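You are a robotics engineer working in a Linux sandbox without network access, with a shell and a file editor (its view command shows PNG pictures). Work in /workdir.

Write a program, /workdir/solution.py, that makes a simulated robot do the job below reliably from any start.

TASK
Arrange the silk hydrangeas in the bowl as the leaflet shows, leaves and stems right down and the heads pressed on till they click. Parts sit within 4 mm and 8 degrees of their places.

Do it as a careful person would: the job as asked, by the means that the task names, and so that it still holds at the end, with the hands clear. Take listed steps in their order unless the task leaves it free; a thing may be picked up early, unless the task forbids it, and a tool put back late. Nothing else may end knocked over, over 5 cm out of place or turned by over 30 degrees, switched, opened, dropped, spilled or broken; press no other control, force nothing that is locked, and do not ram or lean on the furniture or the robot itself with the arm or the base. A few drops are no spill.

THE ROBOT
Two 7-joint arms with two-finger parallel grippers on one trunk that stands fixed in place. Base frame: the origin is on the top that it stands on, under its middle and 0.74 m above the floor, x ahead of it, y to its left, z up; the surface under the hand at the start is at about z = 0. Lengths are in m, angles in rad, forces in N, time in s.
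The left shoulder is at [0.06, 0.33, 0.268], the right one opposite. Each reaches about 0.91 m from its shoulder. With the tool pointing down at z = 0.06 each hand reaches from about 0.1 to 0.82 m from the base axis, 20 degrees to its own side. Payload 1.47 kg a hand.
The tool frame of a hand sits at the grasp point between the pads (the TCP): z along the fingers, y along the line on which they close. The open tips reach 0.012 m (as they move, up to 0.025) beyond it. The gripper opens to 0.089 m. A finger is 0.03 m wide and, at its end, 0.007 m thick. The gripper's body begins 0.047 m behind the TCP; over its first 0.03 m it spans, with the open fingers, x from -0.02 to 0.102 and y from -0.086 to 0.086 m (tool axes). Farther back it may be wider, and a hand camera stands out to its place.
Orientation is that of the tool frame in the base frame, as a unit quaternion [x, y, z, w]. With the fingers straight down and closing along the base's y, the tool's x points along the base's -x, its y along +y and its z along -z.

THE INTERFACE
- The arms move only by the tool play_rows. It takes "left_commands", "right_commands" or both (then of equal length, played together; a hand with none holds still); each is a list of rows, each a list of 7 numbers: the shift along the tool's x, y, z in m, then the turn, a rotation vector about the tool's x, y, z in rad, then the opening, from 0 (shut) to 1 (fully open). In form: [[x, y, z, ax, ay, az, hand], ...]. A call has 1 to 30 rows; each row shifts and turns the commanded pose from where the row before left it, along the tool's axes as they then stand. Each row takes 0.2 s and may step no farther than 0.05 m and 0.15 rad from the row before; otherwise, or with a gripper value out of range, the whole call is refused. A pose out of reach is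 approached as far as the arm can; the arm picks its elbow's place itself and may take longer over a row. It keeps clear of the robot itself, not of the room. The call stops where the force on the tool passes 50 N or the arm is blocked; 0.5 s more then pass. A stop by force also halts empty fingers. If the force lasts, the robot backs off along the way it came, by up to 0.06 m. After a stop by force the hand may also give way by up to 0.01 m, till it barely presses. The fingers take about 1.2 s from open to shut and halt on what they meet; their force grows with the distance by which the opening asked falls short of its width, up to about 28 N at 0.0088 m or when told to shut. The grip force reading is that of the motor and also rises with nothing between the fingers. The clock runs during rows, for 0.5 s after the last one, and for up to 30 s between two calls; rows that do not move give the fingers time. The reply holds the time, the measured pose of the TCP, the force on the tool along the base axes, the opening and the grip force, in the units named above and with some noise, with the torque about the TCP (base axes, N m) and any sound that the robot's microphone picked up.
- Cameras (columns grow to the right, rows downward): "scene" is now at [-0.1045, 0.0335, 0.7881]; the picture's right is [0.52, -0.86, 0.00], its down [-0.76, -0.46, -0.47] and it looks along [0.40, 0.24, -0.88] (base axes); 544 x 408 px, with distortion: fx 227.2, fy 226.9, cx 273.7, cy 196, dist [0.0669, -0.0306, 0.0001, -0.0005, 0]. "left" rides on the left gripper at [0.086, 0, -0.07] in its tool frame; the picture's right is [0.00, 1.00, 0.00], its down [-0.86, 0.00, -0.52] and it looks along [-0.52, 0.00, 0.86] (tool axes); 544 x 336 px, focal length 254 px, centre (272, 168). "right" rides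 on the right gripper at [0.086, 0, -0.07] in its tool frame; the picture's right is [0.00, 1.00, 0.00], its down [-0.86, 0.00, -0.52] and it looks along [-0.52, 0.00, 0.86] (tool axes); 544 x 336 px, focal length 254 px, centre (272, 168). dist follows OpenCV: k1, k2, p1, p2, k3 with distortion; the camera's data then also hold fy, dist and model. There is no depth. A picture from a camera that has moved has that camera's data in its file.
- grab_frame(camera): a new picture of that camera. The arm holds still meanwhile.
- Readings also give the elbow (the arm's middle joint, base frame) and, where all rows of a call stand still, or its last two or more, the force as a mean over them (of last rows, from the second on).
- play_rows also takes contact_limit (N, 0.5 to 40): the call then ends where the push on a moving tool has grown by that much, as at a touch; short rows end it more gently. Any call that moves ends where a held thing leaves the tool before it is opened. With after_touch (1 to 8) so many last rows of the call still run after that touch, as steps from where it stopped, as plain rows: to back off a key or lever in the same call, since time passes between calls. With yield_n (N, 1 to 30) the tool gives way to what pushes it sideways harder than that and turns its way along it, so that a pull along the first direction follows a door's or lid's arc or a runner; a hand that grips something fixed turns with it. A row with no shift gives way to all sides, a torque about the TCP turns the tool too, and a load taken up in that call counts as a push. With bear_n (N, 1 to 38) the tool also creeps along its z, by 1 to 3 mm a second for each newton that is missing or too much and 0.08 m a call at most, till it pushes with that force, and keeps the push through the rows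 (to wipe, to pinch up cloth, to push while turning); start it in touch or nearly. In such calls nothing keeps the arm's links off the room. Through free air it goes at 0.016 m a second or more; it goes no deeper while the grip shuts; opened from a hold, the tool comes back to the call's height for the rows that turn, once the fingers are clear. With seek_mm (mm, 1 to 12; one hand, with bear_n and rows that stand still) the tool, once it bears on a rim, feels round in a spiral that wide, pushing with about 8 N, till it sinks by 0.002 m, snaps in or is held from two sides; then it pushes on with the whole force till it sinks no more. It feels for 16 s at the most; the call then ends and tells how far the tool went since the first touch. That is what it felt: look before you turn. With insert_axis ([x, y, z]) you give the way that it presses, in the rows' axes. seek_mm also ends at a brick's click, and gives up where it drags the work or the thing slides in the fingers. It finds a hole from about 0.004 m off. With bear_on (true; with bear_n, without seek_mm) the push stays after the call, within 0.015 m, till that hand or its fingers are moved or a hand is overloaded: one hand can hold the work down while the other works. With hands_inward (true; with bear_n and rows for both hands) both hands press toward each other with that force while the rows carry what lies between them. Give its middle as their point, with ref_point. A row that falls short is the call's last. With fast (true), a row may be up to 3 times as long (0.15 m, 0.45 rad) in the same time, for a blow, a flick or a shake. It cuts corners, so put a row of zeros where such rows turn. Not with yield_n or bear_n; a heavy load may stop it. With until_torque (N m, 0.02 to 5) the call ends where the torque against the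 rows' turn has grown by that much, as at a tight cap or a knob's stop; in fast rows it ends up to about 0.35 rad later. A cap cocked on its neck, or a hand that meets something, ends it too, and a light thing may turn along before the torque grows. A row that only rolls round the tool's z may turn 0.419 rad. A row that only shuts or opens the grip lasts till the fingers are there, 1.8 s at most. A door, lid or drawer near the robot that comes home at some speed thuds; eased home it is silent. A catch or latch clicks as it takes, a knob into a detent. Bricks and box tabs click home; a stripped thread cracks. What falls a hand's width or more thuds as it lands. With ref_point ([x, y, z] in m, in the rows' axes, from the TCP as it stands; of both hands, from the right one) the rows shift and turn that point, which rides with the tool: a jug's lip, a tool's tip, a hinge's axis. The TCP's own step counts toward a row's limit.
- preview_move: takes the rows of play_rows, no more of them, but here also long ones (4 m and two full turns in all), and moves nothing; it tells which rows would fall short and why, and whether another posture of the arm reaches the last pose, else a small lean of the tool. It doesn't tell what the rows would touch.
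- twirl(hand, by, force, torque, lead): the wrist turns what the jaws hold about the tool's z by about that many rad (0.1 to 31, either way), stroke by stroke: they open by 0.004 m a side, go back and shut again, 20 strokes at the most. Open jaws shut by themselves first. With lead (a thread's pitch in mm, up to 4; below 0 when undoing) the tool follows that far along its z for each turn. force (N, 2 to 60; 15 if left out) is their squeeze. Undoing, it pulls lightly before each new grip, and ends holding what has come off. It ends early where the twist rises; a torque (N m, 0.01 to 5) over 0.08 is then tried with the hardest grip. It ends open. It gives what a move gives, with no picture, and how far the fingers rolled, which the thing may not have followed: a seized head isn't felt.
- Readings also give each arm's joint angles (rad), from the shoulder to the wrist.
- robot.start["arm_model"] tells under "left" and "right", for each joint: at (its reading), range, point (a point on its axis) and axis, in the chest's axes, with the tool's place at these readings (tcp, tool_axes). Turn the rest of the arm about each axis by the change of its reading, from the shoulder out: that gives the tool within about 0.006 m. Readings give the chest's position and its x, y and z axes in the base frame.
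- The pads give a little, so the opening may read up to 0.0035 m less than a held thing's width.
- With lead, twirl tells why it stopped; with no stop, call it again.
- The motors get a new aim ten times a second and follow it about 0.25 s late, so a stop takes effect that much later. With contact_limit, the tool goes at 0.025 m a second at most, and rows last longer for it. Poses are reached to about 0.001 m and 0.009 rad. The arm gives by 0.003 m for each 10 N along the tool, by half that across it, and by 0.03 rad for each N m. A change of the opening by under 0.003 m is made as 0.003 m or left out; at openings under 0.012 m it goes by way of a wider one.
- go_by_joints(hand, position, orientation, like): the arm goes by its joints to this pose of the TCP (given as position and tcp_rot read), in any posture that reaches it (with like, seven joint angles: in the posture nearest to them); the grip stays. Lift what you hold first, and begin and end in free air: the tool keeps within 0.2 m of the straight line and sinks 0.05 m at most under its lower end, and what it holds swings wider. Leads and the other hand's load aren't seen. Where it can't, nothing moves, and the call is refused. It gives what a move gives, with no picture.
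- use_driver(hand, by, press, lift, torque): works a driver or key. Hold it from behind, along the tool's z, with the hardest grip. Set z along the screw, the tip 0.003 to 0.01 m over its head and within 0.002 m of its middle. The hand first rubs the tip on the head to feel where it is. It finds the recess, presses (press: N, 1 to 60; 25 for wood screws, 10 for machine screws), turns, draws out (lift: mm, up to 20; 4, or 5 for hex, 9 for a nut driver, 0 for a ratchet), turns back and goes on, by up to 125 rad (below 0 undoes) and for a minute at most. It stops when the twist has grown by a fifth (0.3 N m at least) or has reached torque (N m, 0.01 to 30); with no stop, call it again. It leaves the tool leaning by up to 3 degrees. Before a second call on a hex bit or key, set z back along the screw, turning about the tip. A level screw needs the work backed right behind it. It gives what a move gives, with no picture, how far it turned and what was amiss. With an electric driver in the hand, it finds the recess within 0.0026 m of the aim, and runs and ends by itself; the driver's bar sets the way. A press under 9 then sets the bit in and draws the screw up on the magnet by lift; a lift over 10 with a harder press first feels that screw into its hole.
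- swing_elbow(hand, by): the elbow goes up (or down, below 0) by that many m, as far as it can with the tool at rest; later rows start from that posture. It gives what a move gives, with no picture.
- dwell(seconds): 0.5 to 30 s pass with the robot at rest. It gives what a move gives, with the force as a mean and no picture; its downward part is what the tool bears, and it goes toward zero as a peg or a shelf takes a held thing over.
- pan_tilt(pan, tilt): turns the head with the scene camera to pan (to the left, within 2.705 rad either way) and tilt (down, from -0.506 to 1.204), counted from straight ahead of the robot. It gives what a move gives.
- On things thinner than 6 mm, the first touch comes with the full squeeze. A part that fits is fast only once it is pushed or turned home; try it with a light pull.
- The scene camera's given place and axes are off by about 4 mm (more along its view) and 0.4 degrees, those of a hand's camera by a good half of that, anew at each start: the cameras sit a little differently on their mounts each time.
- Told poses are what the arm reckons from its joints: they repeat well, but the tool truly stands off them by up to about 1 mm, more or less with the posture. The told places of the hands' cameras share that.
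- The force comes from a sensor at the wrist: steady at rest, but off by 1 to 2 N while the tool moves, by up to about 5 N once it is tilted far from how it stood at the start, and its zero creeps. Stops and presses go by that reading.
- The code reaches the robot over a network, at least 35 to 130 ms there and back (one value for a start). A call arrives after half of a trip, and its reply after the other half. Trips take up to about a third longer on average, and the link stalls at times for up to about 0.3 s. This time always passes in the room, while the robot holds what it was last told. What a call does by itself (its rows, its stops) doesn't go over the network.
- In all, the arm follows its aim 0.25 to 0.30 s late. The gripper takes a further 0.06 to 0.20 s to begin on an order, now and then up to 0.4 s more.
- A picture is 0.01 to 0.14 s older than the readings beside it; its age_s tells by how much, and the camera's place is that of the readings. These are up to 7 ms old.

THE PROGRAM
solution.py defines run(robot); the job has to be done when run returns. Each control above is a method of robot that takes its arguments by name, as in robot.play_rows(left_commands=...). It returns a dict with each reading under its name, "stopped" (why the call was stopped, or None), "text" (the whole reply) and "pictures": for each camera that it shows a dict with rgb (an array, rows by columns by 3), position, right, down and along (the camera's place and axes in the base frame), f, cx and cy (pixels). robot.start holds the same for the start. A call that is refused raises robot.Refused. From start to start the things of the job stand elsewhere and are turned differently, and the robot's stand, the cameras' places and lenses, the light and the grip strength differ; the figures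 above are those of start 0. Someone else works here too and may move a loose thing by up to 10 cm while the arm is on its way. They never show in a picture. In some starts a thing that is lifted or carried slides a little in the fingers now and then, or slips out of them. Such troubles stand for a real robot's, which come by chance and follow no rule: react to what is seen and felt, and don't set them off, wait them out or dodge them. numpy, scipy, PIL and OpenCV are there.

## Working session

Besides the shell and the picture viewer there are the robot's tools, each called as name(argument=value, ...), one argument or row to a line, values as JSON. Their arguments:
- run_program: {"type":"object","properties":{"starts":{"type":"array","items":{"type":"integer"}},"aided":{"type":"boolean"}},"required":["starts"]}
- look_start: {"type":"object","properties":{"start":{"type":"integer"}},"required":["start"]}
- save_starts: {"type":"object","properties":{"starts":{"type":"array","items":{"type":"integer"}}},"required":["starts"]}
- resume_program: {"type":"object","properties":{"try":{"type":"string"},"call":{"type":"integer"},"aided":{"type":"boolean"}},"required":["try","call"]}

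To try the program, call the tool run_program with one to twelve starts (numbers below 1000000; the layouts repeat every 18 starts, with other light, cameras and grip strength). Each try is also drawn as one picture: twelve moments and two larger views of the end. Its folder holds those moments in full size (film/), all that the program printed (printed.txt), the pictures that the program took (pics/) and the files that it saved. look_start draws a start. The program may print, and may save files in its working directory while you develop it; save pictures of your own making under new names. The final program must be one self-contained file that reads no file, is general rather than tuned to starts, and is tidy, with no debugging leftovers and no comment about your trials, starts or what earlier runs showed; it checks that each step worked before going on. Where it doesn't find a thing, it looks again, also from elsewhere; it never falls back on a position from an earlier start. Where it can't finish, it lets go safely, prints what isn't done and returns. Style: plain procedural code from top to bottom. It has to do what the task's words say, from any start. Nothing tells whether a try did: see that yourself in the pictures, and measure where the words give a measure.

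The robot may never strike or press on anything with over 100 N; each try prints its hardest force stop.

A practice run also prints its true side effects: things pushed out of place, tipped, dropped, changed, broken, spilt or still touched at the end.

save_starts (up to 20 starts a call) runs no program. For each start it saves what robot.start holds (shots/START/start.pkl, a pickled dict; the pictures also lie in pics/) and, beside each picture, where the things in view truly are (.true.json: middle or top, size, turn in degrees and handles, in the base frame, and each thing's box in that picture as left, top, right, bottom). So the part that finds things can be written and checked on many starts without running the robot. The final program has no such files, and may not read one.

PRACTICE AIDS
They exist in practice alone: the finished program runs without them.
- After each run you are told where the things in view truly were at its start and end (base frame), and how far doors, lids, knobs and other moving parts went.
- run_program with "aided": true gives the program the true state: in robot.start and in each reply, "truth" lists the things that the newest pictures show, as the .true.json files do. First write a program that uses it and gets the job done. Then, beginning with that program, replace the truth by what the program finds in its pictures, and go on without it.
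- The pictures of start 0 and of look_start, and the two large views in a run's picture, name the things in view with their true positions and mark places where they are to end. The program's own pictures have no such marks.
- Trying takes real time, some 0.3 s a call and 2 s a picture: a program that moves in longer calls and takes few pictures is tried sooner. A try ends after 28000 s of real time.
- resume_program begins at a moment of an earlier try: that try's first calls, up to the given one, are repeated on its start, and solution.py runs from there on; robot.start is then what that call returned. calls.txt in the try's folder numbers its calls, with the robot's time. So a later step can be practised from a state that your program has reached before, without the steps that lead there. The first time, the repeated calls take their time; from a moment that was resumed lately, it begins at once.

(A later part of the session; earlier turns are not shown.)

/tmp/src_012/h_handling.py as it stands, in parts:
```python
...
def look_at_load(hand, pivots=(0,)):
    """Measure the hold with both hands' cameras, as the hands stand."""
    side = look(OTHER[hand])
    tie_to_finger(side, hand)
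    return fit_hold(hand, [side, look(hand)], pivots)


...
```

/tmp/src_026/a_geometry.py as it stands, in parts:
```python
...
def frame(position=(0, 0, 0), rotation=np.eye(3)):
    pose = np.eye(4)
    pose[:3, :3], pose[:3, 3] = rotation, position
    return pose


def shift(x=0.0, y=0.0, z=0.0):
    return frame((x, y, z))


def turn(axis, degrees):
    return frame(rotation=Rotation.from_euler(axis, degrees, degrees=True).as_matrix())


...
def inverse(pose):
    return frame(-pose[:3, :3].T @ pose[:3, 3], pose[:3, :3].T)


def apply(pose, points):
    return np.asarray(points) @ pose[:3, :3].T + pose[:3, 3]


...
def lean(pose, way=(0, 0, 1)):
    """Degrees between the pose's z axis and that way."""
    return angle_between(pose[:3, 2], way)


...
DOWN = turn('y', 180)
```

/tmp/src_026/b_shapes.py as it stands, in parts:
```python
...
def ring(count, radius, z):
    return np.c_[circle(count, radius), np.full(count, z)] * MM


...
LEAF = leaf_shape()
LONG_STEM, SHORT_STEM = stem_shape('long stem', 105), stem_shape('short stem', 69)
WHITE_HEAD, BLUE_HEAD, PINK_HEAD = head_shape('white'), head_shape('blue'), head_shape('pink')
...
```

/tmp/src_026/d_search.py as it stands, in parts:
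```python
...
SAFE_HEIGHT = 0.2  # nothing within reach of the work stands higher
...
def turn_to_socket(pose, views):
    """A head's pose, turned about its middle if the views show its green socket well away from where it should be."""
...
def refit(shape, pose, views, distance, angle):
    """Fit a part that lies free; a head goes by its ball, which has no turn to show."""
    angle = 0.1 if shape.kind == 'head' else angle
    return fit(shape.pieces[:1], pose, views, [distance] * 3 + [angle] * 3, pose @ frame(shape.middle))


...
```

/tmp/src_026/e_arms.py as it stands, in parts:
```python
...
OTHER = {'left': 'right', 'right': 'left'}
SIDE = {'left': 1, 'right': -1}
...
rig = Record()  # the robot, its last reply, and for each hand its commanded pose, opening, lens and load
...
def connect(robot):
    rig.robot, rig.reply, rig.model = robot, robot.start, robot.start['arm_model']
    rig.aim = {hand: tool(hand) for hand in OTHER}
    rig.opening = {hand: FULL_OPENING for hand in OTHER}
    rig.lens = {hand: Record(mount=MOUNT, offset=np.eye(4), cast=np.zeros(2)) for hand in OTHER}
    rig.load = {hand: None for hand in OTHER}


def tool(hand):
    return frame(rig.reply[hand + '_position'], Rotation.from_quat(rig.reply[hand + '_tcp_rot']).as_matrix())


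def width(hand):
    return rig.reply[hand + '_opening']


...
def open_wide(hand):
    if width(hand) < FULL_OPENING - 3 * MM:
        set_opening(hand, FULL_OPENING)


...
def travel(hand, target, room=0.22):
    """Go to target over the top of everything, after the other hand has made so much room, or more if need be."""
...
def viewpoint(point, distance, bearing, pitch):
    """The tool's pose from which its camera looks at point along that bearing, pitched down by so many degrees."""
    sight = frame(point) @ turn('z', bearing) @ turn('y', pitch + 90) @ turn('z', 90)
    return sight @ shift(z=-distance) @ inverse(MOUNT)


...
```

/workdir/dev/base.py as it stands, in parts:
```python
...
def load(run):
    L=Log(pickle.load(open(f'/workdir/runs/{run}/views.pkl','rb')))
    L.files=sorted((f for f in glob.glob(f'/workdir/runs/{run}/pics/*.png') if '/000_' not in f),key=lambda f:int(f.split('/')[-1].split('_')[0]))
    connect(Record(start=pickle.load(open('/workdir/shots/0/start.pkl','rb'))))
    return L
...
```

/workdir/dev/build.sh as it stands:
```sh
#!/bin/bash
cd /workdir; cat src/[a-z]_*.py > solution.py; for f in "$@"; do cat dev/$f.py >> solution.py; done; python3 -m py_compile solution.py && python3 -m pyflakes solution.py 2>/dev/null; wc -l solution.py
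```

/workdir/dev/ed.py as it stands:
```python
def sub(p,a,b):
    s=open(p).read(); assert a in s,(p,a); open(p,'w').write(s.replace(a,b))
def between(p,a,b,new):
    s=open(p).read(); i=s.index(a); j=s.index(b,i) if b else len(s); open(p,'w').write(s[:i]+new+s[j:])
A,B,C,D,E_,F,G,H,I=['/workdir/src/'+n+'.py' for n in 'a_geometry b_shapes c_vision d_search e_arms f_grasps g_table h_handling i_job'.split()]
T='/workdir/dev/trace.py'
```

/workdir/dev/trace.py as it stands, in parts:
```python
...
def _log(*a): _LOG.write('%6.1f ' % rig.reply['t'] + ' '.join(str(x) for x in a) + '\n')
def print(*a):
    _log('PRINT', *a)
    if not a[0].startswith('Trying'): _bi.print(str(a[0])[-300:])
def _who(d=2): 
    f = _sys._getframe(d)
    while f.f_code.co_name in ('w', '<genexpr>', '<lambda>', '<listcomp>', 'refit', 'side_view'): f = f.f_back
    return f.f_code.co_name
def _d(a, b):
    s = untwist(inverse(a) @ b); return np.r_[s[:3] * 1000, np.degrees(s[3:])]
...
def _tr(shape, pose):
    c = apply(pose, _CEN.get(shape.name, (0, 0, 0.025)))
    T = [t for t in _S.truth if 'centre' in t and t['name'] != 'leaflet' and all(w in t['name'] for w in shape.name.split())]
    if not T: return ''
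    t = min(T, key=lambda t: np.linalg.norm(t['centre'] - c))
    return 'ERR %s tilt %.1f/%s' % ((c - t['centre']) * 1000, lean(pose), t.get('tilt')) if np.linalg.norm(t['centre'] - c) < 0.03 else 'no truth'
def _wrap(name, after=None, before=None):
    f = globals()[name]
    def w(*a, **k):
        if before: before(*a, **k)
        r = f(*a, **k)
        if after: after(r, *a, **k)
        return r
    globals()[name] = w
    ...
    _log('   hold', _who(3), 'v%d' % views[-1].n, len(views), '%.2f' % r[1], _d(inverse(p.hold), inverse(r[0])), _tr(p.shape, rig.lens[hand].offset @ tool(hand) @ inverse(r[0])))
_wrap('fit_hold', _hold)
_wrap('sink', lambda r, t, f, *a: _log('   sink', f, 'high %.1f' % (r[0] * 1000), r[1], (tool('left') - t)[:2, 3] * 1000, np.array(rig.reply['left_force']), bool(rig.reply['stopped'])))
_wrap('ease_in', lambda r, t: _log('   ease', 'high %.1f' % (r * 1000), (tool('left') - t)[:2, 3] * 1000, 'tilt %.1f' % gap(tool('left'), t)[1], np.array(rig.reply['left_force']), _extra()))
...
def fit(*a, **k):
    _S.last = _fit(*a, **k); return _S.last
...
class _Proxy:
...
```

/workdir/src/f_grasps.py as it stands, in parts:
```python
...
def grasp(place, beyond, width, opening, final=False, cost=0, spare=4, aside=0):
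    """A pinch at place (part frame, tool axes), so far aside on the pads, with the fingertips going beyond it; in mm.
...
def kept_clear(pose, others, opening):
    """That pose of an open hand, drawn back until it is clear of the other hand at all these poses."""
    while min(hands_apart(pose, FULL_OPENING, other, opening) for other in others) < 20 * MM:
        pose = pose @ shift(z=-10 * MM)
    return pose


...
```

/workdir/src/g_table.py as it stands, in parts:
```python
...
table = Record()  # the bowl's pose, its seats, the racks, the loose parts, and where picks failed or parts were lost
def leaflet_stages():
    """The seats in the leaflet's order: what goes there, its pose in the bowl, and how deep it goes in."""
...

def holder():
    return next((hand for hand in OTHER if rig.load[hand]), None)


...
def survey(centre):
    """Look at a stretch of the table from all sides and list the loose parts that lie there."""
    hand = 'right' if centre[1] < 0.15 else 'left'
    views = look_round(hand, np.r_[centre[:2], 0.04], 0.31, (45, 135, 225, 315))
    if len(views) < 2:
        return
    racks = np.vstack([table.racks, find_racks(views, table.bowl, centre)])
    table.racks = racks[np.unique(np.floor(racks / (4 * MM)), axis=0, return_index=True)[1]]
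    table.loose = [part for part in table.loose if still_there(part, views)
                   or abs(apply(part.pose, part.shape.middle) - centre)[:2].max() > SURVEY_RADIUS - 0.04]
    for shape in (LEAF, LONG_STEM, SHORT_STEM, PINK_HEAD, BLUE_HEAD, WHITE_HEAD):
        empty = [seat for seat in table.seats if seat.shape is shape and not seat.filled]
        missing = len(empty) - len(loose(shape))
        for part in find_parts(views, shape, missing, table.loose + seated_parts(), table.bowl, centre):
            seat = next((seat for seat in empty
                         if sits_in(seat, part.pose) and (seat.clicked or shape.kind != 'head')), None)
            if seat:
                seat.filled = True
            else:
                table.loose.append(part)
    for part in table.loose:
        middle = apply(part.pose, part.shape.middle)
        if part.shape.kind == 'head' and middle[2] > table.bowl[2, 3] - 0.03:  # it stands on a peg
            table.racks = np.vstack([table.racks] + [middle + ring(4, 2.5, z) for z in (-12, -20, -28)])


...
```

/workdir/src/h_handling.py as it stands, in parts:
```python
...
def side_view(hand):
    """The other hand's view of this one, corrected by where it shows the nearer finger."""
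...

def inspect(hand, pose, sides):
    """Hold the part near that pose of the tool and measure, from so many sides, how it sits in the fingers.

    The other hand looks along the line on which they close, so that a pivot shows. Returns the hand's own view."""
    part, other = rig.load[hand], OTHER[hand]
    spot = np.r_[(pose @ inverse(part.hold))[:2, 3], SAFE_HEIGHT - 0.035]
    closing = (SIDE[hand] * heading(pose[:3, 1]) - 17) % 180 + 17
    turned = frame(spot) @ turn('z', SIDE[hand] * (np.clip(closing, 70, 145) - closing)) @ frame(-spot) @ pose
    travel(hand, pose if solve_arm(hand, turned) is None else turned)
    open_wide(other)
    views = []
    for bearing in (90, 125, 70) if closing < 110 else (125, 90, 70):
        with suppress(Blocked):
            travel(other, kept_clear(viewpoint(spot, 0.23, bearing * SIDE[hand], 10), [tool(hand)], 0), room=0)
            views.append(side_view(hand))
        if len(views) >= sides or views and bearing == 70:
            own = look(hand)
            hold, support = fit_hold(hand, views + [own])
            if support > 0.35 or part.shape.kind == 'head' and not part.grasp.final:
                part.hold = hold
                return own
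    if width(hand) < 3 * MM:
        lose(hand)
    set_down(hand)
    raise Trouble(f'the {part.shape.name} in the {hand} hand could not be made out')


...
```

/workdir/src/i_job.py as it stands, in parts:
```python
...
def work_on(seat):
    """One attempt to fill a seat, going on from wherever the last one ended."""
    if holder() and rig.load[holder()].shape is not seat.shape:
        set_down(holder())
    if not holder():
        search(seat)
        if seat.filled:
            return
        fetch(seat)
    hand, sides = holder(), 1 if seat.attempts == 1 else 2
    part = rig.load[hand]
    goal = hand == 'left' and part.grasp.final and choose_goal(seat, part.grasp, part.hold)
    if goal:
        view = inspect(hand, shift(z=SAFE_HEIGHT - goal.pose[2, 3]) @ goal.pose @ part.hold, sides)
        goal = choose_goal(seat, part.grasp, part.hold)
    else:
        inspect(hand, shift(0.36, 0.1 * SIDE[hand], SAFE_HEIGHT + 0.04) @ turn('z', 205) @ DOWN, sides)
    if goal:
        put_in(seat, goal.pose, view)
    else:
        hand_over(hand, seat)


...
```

```bash
cd /workdir; cp -r src /tmp/src_028; python3 - <<'EOF'
exec(open('/workdir/dev/ed.py').read())
sub(G,'''def holder():''','''def on_peg(part):
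    return part.shape.kind == 'head' and apply(part.pose, part.shape.middle)[2] > table.bowl[2, 3] - 0.03


def holder():''')
sub(G,'''    for part in table.loose:
        middle = apply(part.pose, part.shape.middle)
        if part.shape.kind == 'head' and middle[2] > table.bowl[2, 3] - 0.03:  # it stands on a peg
            table.racks = np.vstack([table.racks] + [middle + ring(4, 2.5, z) for z in (-12, -20, -28)])
''','''    table.racks = np.vstack([table.racks] + [apply(part.pose, part.shape.middle) + ring(4, 2.5, z)
                                             for part in filter(on_peg, table.loose) for z in (-12, -20, -28)])
''')
sub(H,'''def inspect(hand, pose, sides):
    """Hold the part near that pose of the tool and measure, from so many sides, how it sits in the fingers.

    The other hand looks along the line on which they close, so that a pivot shows. Returns the hand's own view."""
''','''def look_at_load(hand, spot, bearing):
    """Take the other hand to where it sees, along that bearing, what this one holds over spot. Returns its view."""
    open_wide(OTHER[hand])
    travel(OTHER[hand], kept_clear(viewpoint(spot, 0.23, bearing * SIDE[hand], 10), [tool(hand)], 0), room=0)
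    return side_view(hand)


def find_socket(hand):
    """Turn a held head round in front of the other camera: from one side alone it does not show how it lies."""
    part, sights = rig.load[hand], []
    for yaw in (45, 110, 180, 250, 315):
        with suppress(Blocked):
            travel(hand, held_up(hand, yaw))
            sights.append((tool(hand), look_at_load(hand, tool(hand)[:3, 3] - (0, 0, 0.075), 90)))
    for pose, view in sights:
        since = tool(hand) @ inverse(pose)
        view.tool, view.hands = since @ view.tool, [(since @ place, boxes) for place, boxes in view.hands]
    if len(sights) > 1:
        views, pose = [view for _, view in sights], rig.lens[hand].offset @ tool(hand)
        seen = turn_to_socket(refit(part.shape, pose @ inverse(part.hold), views, 3, 0)[0], views)
        seen = fit(part.shape.pieces, seen, views, [2] * 3 + [15] * 3, seen @ frame(part.shape.middle), (10, 6, 3, 2))[0]
        part.hold = inverse(seen) @ pose


def held_up(hand, yaw=205):
    return shift(0.36, 0.1 * SIDE[hand], SAFE_HEIGHT + 0.04) @ turn('z', yaw) @ DOWN


def inspect(hand, pose, sides):
    """Hold the part near that pose of the tool and measure, from so many sides, how it sits in the fingers.

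    The other hand looks along the line on which they close, so that a pivot shows. Returns the hand's own view."""
''')
sub(H,'''    part, other = rig.load[hand], OTHER[hand]
    spot = np.r_''','''    part, views = rig.load[hand], []
    in_passing = part.shape.kind == 'head' and (not part.grasp.final or lean(pose @ inverse(part.hold)) > 10)
    spot = np.r_''')
sub(H,'''    open_wide(other)
    views = []
    for bearing in (90, 125, 70) if closing < 110 else (125, 90, 70):
        with suppress(Blocked):
            travel(other, kept_clear(viewpoint(spot, 0.23, bearing * SIDE[hand], 10), [tool(hand)], 0), room=0)
            views.append(side_view(hand))
''','''    for bearing in (90, 125, 70) if closing < 110 else (125, 90, 70):
        with suppress(Blocked):
            views.append(look_at_load(hand, spot, bearing))
''')
sub(H,'''            if support > 0.35 or part.shape.kind == 'head' and not part.grasp.final:''','''            if support > 0.35 or in_passing:''')
sub(I,'''    part = rig.load[hand]
    goal =''','''    part = rig.load[hand]
    if part.shape.kind == 'head' and part.grasp.final and (seat.attempts > 1 or not on_peg(part)):
        find_socket(hand)
    goal =''')
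sub(I,'''inspect(hand, shift(0.36, 0.1 * SIDE[hand], SAFE_HEIGHT + 0.04) @ turn('z', 205) @ DOWN, sides)''','''inspect(hand, held_up(hand), sides)''')
sub(T,'''_wrap('fit_hold', _hold)''','''_wrap('fit_hold', _hold)
_wrap('find_socket', lambda r, h: _log('   SOCKET v%d' % _S.n, '%.2f' % _S.last[1], _d(inverse(_S.hold), inverse(rig.load[h].hold)), _tr(rig.load[h].shape, rig.lens[h].offset @ tool(h) @ inverse(rig.load[h].hold))), before=lambda h: setattr(_S, 'hold', rig.load[h].hold))''')
sub(T,"'refit', 'side_view')","'refit', 'side_view', 'look_at_load')")
EOF
cat > dev/x_resume.py <<'EOF'

_TMAX = 4000
def run(robot):
    name, n, lost = eval(open('/workdir/dev/resume.txt').read())
    L = _pickle.load(open(f'/workdir/runs/{name}/views.pkl', 'rb')); l = L[n]
    robot.start.setdefault('arm_model', _pickle.load(open('/workdir/shots/0/start.pkl', 'rb'))['arm_model'])
    connect(_Proxy(robot))
    rig.opening = {h: width(h) for h in OTHER}
    for m in L: rig.lens[m['hand']] = m['view'].lens
    shapes = {s.name: s for s in (LEAF, LONG_STEM, SHORT_STEM, WHITE_HEAD, BLUE_HEAD, PINK_HEAD)}
    table.seats = sum(leaflet_stages(), [])
    for s in table.seats:
        s.filled = any(a == s.shape.name and np.allclose(pl, s.place) for a, pl, p in l['seated']); s.clicked = s.filled and s.shape.kind == 'head'
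    table.bowl, table.racks, table.failed_picks, table.lost_at = l['bowl'], l['racks'], [], [np.array(lost)]
    table.loose = [Record(shape=shapes[a], pose=p, views=[]) for a, p in l['loose']]
    _S.n = 0
    try:
        for s in table.seats:
            if not s.filled and s.shape is BLUE_HEAD:
                while not s.filled and s.attempts < 10:
                    s.attempts += 1
                    try: work_on(s)
                    except Trouble as t: print(f'Trying again: {t}.')
    except Exception: print(_tb.format_exc())
    _log('END')
EOF
echo "('028_start20', 195, (0.25, 0.54, 0.05))" > dev/resume.txt; dev/build.sh trace x_resume; awk 'length>120' src/*.py; grep -nE " (88[7-9]|89[0-3])\.[0-9]" runs/028_start20/calls.txt; grep -nE " (105[4-9]|106[0-1])\.[0-9]" runs/028_start32/calls.txt
```

```text
1753 solution.py
        seen = fit(part.shape.pieces, seen, views, [2] * 3 + [15] * 3, seen @ frame(part.shape.middle), (10, 6, 3, 2))[0]
601:601 887.6 s play_rows
602:602 889.4 s play_rows
603:603 891.2 s play_rows
604:604 893.2 s play_rows
706:706 1054.9 s play_rows
707:707 1056.7 s play_rows
708:708 1058.6 s play_rows
709:709 1060.6 s play_rows
```

resume_program(
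  try="028_start20",
  call=603,
  aided=true,
)

```text
start 20: the program ran to its end; ended at 918 s after 17 calls; force stops 0; side effects: hy head3 on the floor; hy head6 is still touched; picture: runs/029_start20/film.png
truly, at the start (base frame, m): hydrangea leaf middle [0.373, 0.032, 0.038], turned 180.0 degrees; hydrangea leaf middle [0.373, -0.032, 0.038], turned 180.0 degrees; hydrangea leaf middle [0.373, -0.096, 0.038], turned 180.0 degrees; hydrangea leaf middle [0.261, 0.032, 0.038], turned 180.0 degrees; hydrangea leaf middle [0.261, -0.032, 0.038], turned 180.0 degrees; hydrangea leaf middle [0.261, -0.096, 0.038], turned 180.0 degrees; long stem middle [0.402, 0.098, 0.07], turned -90.0 degrees; short stem middle [0.312, 0.098, 0.052], turned -90.0 degrees; short stem middle [0.342, 0.098, 0.052], turned -90.0 degrees; short stem middle [0.372, 0.098, 0.052], turned -90.0 degrees; pink hydrangea head middle [0.322, 0.583, 0.049], turned -90.0 degrees; blue hydrangea head middle [0.402, 0.583, 0.049], turned -90.0 degrees; white hydrangea head middle [0.322, 0.663, 0.049], turned -90.0 degrees; white hydrangea head middle [0.322, 0.503, 0.049], turned -90.0 degrees; purple face cloth middle [0.606, -0.021, 0.027], its own corners [[0.63, 0.092, 0.003], [0.665, -0.027, 0.005], [0.569, -0.134, 0.003], [0.666, 0.001, 0.039]], 22% lying open; flower bowl middle [0.297, 0.288, 0.046], turned -90.0 degrees
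truly, at the end (base frame, m): hydrangea leaf middle [0.195, 0.229, 0.074], turned -150.0 degrees; hydrangea leaf middle [0.297, 0.17, 0.074], turned -90.0 degrees; hydrangea leaf middle [0.399, 0.23, 0.074], turned -30.0 degrees; hydrangea leaf middle [0.297, 0.406, 0.074], turned 90.0 degrees; hydrangea leaf middle [0.195, 0.347, 0.074], turned 150.0 degrees; hydrangea leaf middle [0.399, 0.347, 0.074], turned 30.0 degrees; long stem middle [0.297, 0.288, 0.099], turned -90.0 degrees; short stem middle [0.237, 0.288, 0.081], turned -30.0 degrees; short stem middle [0.327, 0.34, 0.081], turned -90.0 degrees; short stem middle [0.327, 0.236, 0.081], turned -59.0 degrees; short stem middle [0.267, 0.236, 0.081], turned -61.0 degrees; short stem middle [0.267, 0.34, 0.081], turned -90.0 degrees; short stem middle [0.357, 0.288, 0.081], turned -149.0 degrees; pink hydrangea head middle [0.322, 0.583, 0.049], turned -84.0 degrees; white hydrangea head middle [0.327, 0.34, 0.129], turned 75.0 degrees; blue hydrangea head middle [0.38, 0.446, 0.039], turned 82.0 degrees
in g
    try: return f(**k)
                ~^^^^^
           ~~~~~~~~~~~~^^
Refused: 1.0011261261261262 is not a number from 0 to 1
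```

```bash
cd /workdir; sed -i 's/{h: width(h) for h in OTHER}/{h: min(width(h), FULL_OPENING) for h in OTHER}/' dev/x_resume.py; python3 - <<'EOF'
exec(open('/workdir/dev/ed.py').read())
sub(H,'''        seen = fit(part.shape.pieces, seen, views, [2] * 3 + [15] * 3, seen @ frame(part.shape.middle), (10, 6, 3, 2))[0]
        part.hold = inverse(seen) @ pose
''','''        middle = seen @ frame(part.shape.middle)
        part.hold = inverse(fit(part.shape.pieces, seen, views, [2] * 3 + [15] * 3, middle, (10, 6, 3, 2))[0]) @ pose
''')
EOF
dev/build.sh trace x_resume; awk 'length>120' src/*.py; cat runs/029_start20/out.txt | cut -c1-200 | head -20
```

```text
1753 solution.py
 891.2 survey [250. 540.  50.] view 0 cpu 2
 903.1    found blue head [252.  542.8  36.1] 0 no truth
 903.1 PICK blue head ('left', 15, 0, [252.0, 543.0, 36.0], 'tilt 0')
 908.6    refit pick_up v4 1 0.61 [-0.9 -0.6  0.3  0.  -0.  -0. ] no truth
 908.6    refit pick_up v4 5 0.76 [-0.2 -0.1  0.1  0.   0.  -0. ] no truth
 916.0    close left True 51.1 27.1 [-0.6  0.5  0.1]
 917.8   REFUSED play_rows 1.0011261261261262 is not a number from 0 to 1
 917.8 PRINT Traceback (most recent call last):
  File "solution.py", line 1750, in run
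    try: work_on(s)
         ~~~~~~~^^^
  File "solution.py", line 1563, in work_on
    find_socket(hand)
    ~~~~~~~~~~~^^^^^^
  File "solution.py", line 1666, in w
    r = f(*a, **k)
  File "solution.py", line 1336, in find_socket
    travel(hand, held_up(hand, yaw))
    ~~~~~~^^^^^^^^^^^^^^^^^^^^^^^^^^
  File "solution.py", line 755, in travel
```

resume_program(
  try="028_start20",
  call=603,
  aided=true,
)

```text
start 20: the program ran to its end; ended at 1162 s after 196 calls; force stops 0; side effects: hy head3 on the floor; picture: runs/030_start20/film.png
truly, at the start (base frame, m): hydrangea leaf middle [0.373, 0.032, 0.038], turned 180.0 degrees; hydrangea leaf middle [0.373, -0.032, 0.038], turned 180.0 degrees; hydrangea leaf middle [0.373, -0.096, 0.038], turned 180.0 degrees; hydrangea leaf middle [0.261, 0.032, 0.038], turned 180.0 degrees; hydrangea leaf middle [0.261, -0.032, 0.038], turned 180.0 degrees; hydrangea leaf middle [0.261, -0.096, 0.038], turned 180.0 degrees; long stem middle [0.402, 0.098, 0.07], turned -90.0 degrees; short stem middle [0.312, 0.098, 0.052], turned -90.0 degrees; short stem middle [0.342, 0.098, 0.052], turned -90.0 degrees; short stem middle [0.372, 0.098, 0.052], turned -90.0 degrees; pink hydrangea head middle [0.322, 0.583, 0.049], turned -90.0 degrees; blue hydrangea head middle [0.402, 0.583, 0.049], turned -90.0 degrees; white hydrangea head middle [0.322, 0.663, 0.049], turned -90.0 degrees; white hydrangea head middle [0.322, 0.503, 0.049], turned -90.0 degrees; purple face cloth middle [0.606, -0.021, 0.027], its own corners [[0.63, 0.092, 0.003], [0.665, -0.027, 0.005], [0.569, -0.134, 0.003], [0.666, 0.001, 0.039]], 22% lying open; flower bowl middle [0.297, 0.288, 0.046], turned -90.0 degrees
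truly, at the end (base frame, m): hydrangea leaf middle [0.195, 0.229, 0.074], turned -150.0 degrees; hydrangea leaf middle [0.297, 0.17, 0.074], turned -90.0 degrees; hydrangea leaf middle [0.399, 0.23, 0.074], turned -30.0 degrees; hydrangea leaf middle [0.297, 0.406, 0.074], turned 90.0 degrees; hydrangea leaf middle [0.195, 0.347, 0.074], turned 150.0 degrees; hydrangea leaf middle [0.399, 0.347, 0.074], turned 30.0 degrees; long stem middle [0.297, 0.288, 0.099], turned -90.0 degrees; short stem middle [0.327, 0.34, 0.081], turned -90.0 degrees; short stem middle [0.327, 0.236, 0.081], turned -59.0 degrees; short stem middle [0.267, 0.236, 0.081], turned -60.0 degrees; short stem middle [0.267, 0.34, 0.081], turned -90.0 degrees; short stem middle [0.357, 0.288, 0.081], turned -149.0 degrees; pink hydrangea head middle [0.322, 0.583, 0.049], turned -84.0 degrees; white hydrangea head middle [0.327, 0.34, 0.129], turned 75.0 degrees; blue hydrangea head middle [0.267, 0.237, 0.129], turned 69.0 degrees; blue hydrangea head middle [0.357, 0.288, 0.129], turned -177.0 degrees
```

```bash
cd /workdir; grep -v "seat leaf" runs/030_start20/out.txt | cut -c1-230 | head -70
```

```text
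 891.2 survey [250. 540.  50.] view 0 cpu 1
 902.9    found blue head [251.8 542.9  35.5] 0 no truth
 902.9 PICK blue head ('left', 15, 0, [252.0, 543.0, 35.0], 'tilt 0')
 909.0    refit pick_up v4 1 0.61 [-0.8 -0.9  0.5  0.  -0.  -0. ] no truth
 909.0    refit pick_up v4 5 0.75 [-0.2 -0.3  0.2  0.   0.  -0. ] no truth
 916.2    close left True 50.8 27.0 [-0.4  0.7  0.2]
 944.4    refit find_socket v9 5 0.68 [-0.1  0.6 -0.1 -0.   0.  -0. ] no truth
 944.4    SOCKET v10 0.73 [-4.5 16.4  6.2 39.   9.6  2.9] no truth
 951.2    hold inspect v11 2 0.48 [ 0.6  0.7  0.3  0.  -0.8  0.1] no truth
 951.2 HANDOVER left
 960.6    hold hand_over v13 2 0.67 [ 0.5 -0.5 -0.6 -0.3 -0.7  0.1] ERR [-0.3 -0.8 -0.7] tilt 86.8/87
 966.3    close right True 51.8 26.8 [ 0.5 -1.1 -0.2]
 981.1    hold inspect v16 3 0.54 [-0.2  0.   1.5 -0.3 -0.1 -0. ] ERR [-0.4 -0.5 -0.7] tilt 134.5/135
 981.1 HANDOVER right
 990.3    hold hand_over v18 2 0.43 [ 0.4  0.2 -1.5 -0.  -1.5  0. ] no truth
 995.2    close left True 51.8 27.3 [-1.8  0.7  0.7]
1024.2    refit find_socket v23 5 0.76 [-0.5 -0.2  1.  -0.   0.   0. ] no truth
1024.2    SOCKET v24 0.75 [-1.2 -0.6  0.4 -0.3  1.4  0.7] no truth
1032.7    hold inspect v26 3 0.69 [ 0.7  0.8  0.5  0.2 -0.3  0.1] no truth
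1032.7   put_in [-30.0, 52.0, 30.0] yaw -151
1037.3    sink 7 high 1.9 False [ 1.5 -0.4] [0.3 1.5 2. ] True
1040.8   play sink left False {'step': 0.004, 'contact_limit': 22} [  4.8   2.1 -13.8  -0.2   0.6  -0. ] [1.4 2.1 2. ] ['heard: snap']
1040.8    sink 22 high 0.9 True [0.1 0.2] [1.4 2.1 2. ] True
1040.8    release [1.4 2.1 2. ]
1043.2    seat blue head True v28 0.65 [-0.  -0.2  1.2  0.   0.   0. ] no truth
1043.2 PICK blue head ('left', 88, 0, [380.0, 447.0, 37.0], 'tilt 0')
1047.1    refit pick_up v29 1 0.73 [0.2 0.5 0.9 0.  0.  0. ] ERR [-0.4  0.7 -3.4] tilt 155.7/155
1047.1    refit pick_up v29 1 0.73 [0.2 0.5 0.9 0.  0.  0. ] ERR [-0.4  0.7 -3.4] tilt 155.7/155
1052.4    close left True 51.5 27.3 [-0.3  0.9  0.6]
1052.4    way_out [ 0.1  0.  30. ]
1065.5    hold inspect v31 2 0.33 [ 1.3 -0.8 -2.7  0.   0.   0. ] ERR [ 0.2  0.9 -1.6] tilt 155.8/154
1065.5 HANDOVER left
1076.7    hold hand_over v33 2 0.44 [-2.3  0.1 -0.9  1.6  0.9 -0.1] ERR [-0.6  0.3 -0.1] tilt 148.7/149
1081.7    close right True 52.6 27.0 [ 2.2 -1.1 -0.3]
1097.3    hold inspect v36 3 0.58 [-0.9 -0.5 -0.1 -0.3  1.6 -0.1] ERR [-0.2  0.4 -1. ] tilt 89.8/90
1097.3 HANDOVER right
1106.7    hold hand_over v38 2 0.54 [-0.   1.2 -0.5 -0.1 -0.1  0. ] ERR [-0.3 -1.8 -0.3] tilt 44.7/45
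1112.4    close left True 51.8 27.4 [-1.6  1.7  0. ]
1141.0    refit find_socket v43 5 0.72 [-0.5 -0.4  0.3 -0.   0.  -0. ] ERR [-0.2  0.3 -0.2] tilt 0.1/2
1141.0    SOCKET v44 0.74 [-2.4  0.8 -0.1  2.3  3.7 -2.5] ERR [-0.3  0.6 -0.7] tilt 4.3/2
1149.2    hold inspect v46 3 0.69 [ 0.8 -0.1  0.3 -0.6 -0.1  0. ] ERR [-0.8 -0.3 -0.5] tilt 0.3/2
1149.2   put_in [-30.0, -52.0, 30.0] yaw 153
1155.7    sink 7 high 1.6 False [ 0.8 -1.1] [0.3 0.5 1.9] True
1159.0   play sink left False {'step': 0.004, 'contact_limit': 22} [  4.1  -0.5 -13.5  -0.    0.7  -0.1] [ 0.4 -1.7  1.9] ['heard: snap']
1159.0    sink 22 high 0.4 True [-0.3 -0. ] [ 0.4 -1.7  1.9] True
1159.0    release [ 0.4 -1.7  1.9]
1161.4    seat blue head True v48 0.79 [-0.3 -0.9  1.5  0.  -0.  -0. ] ERR [-0.2 -0.9 -1.1] tilt 0.0/0
1161.4 END
```

```bash
cd /workdir
dev/build.sh trace x_head
```

```text
1757 solution.py
```

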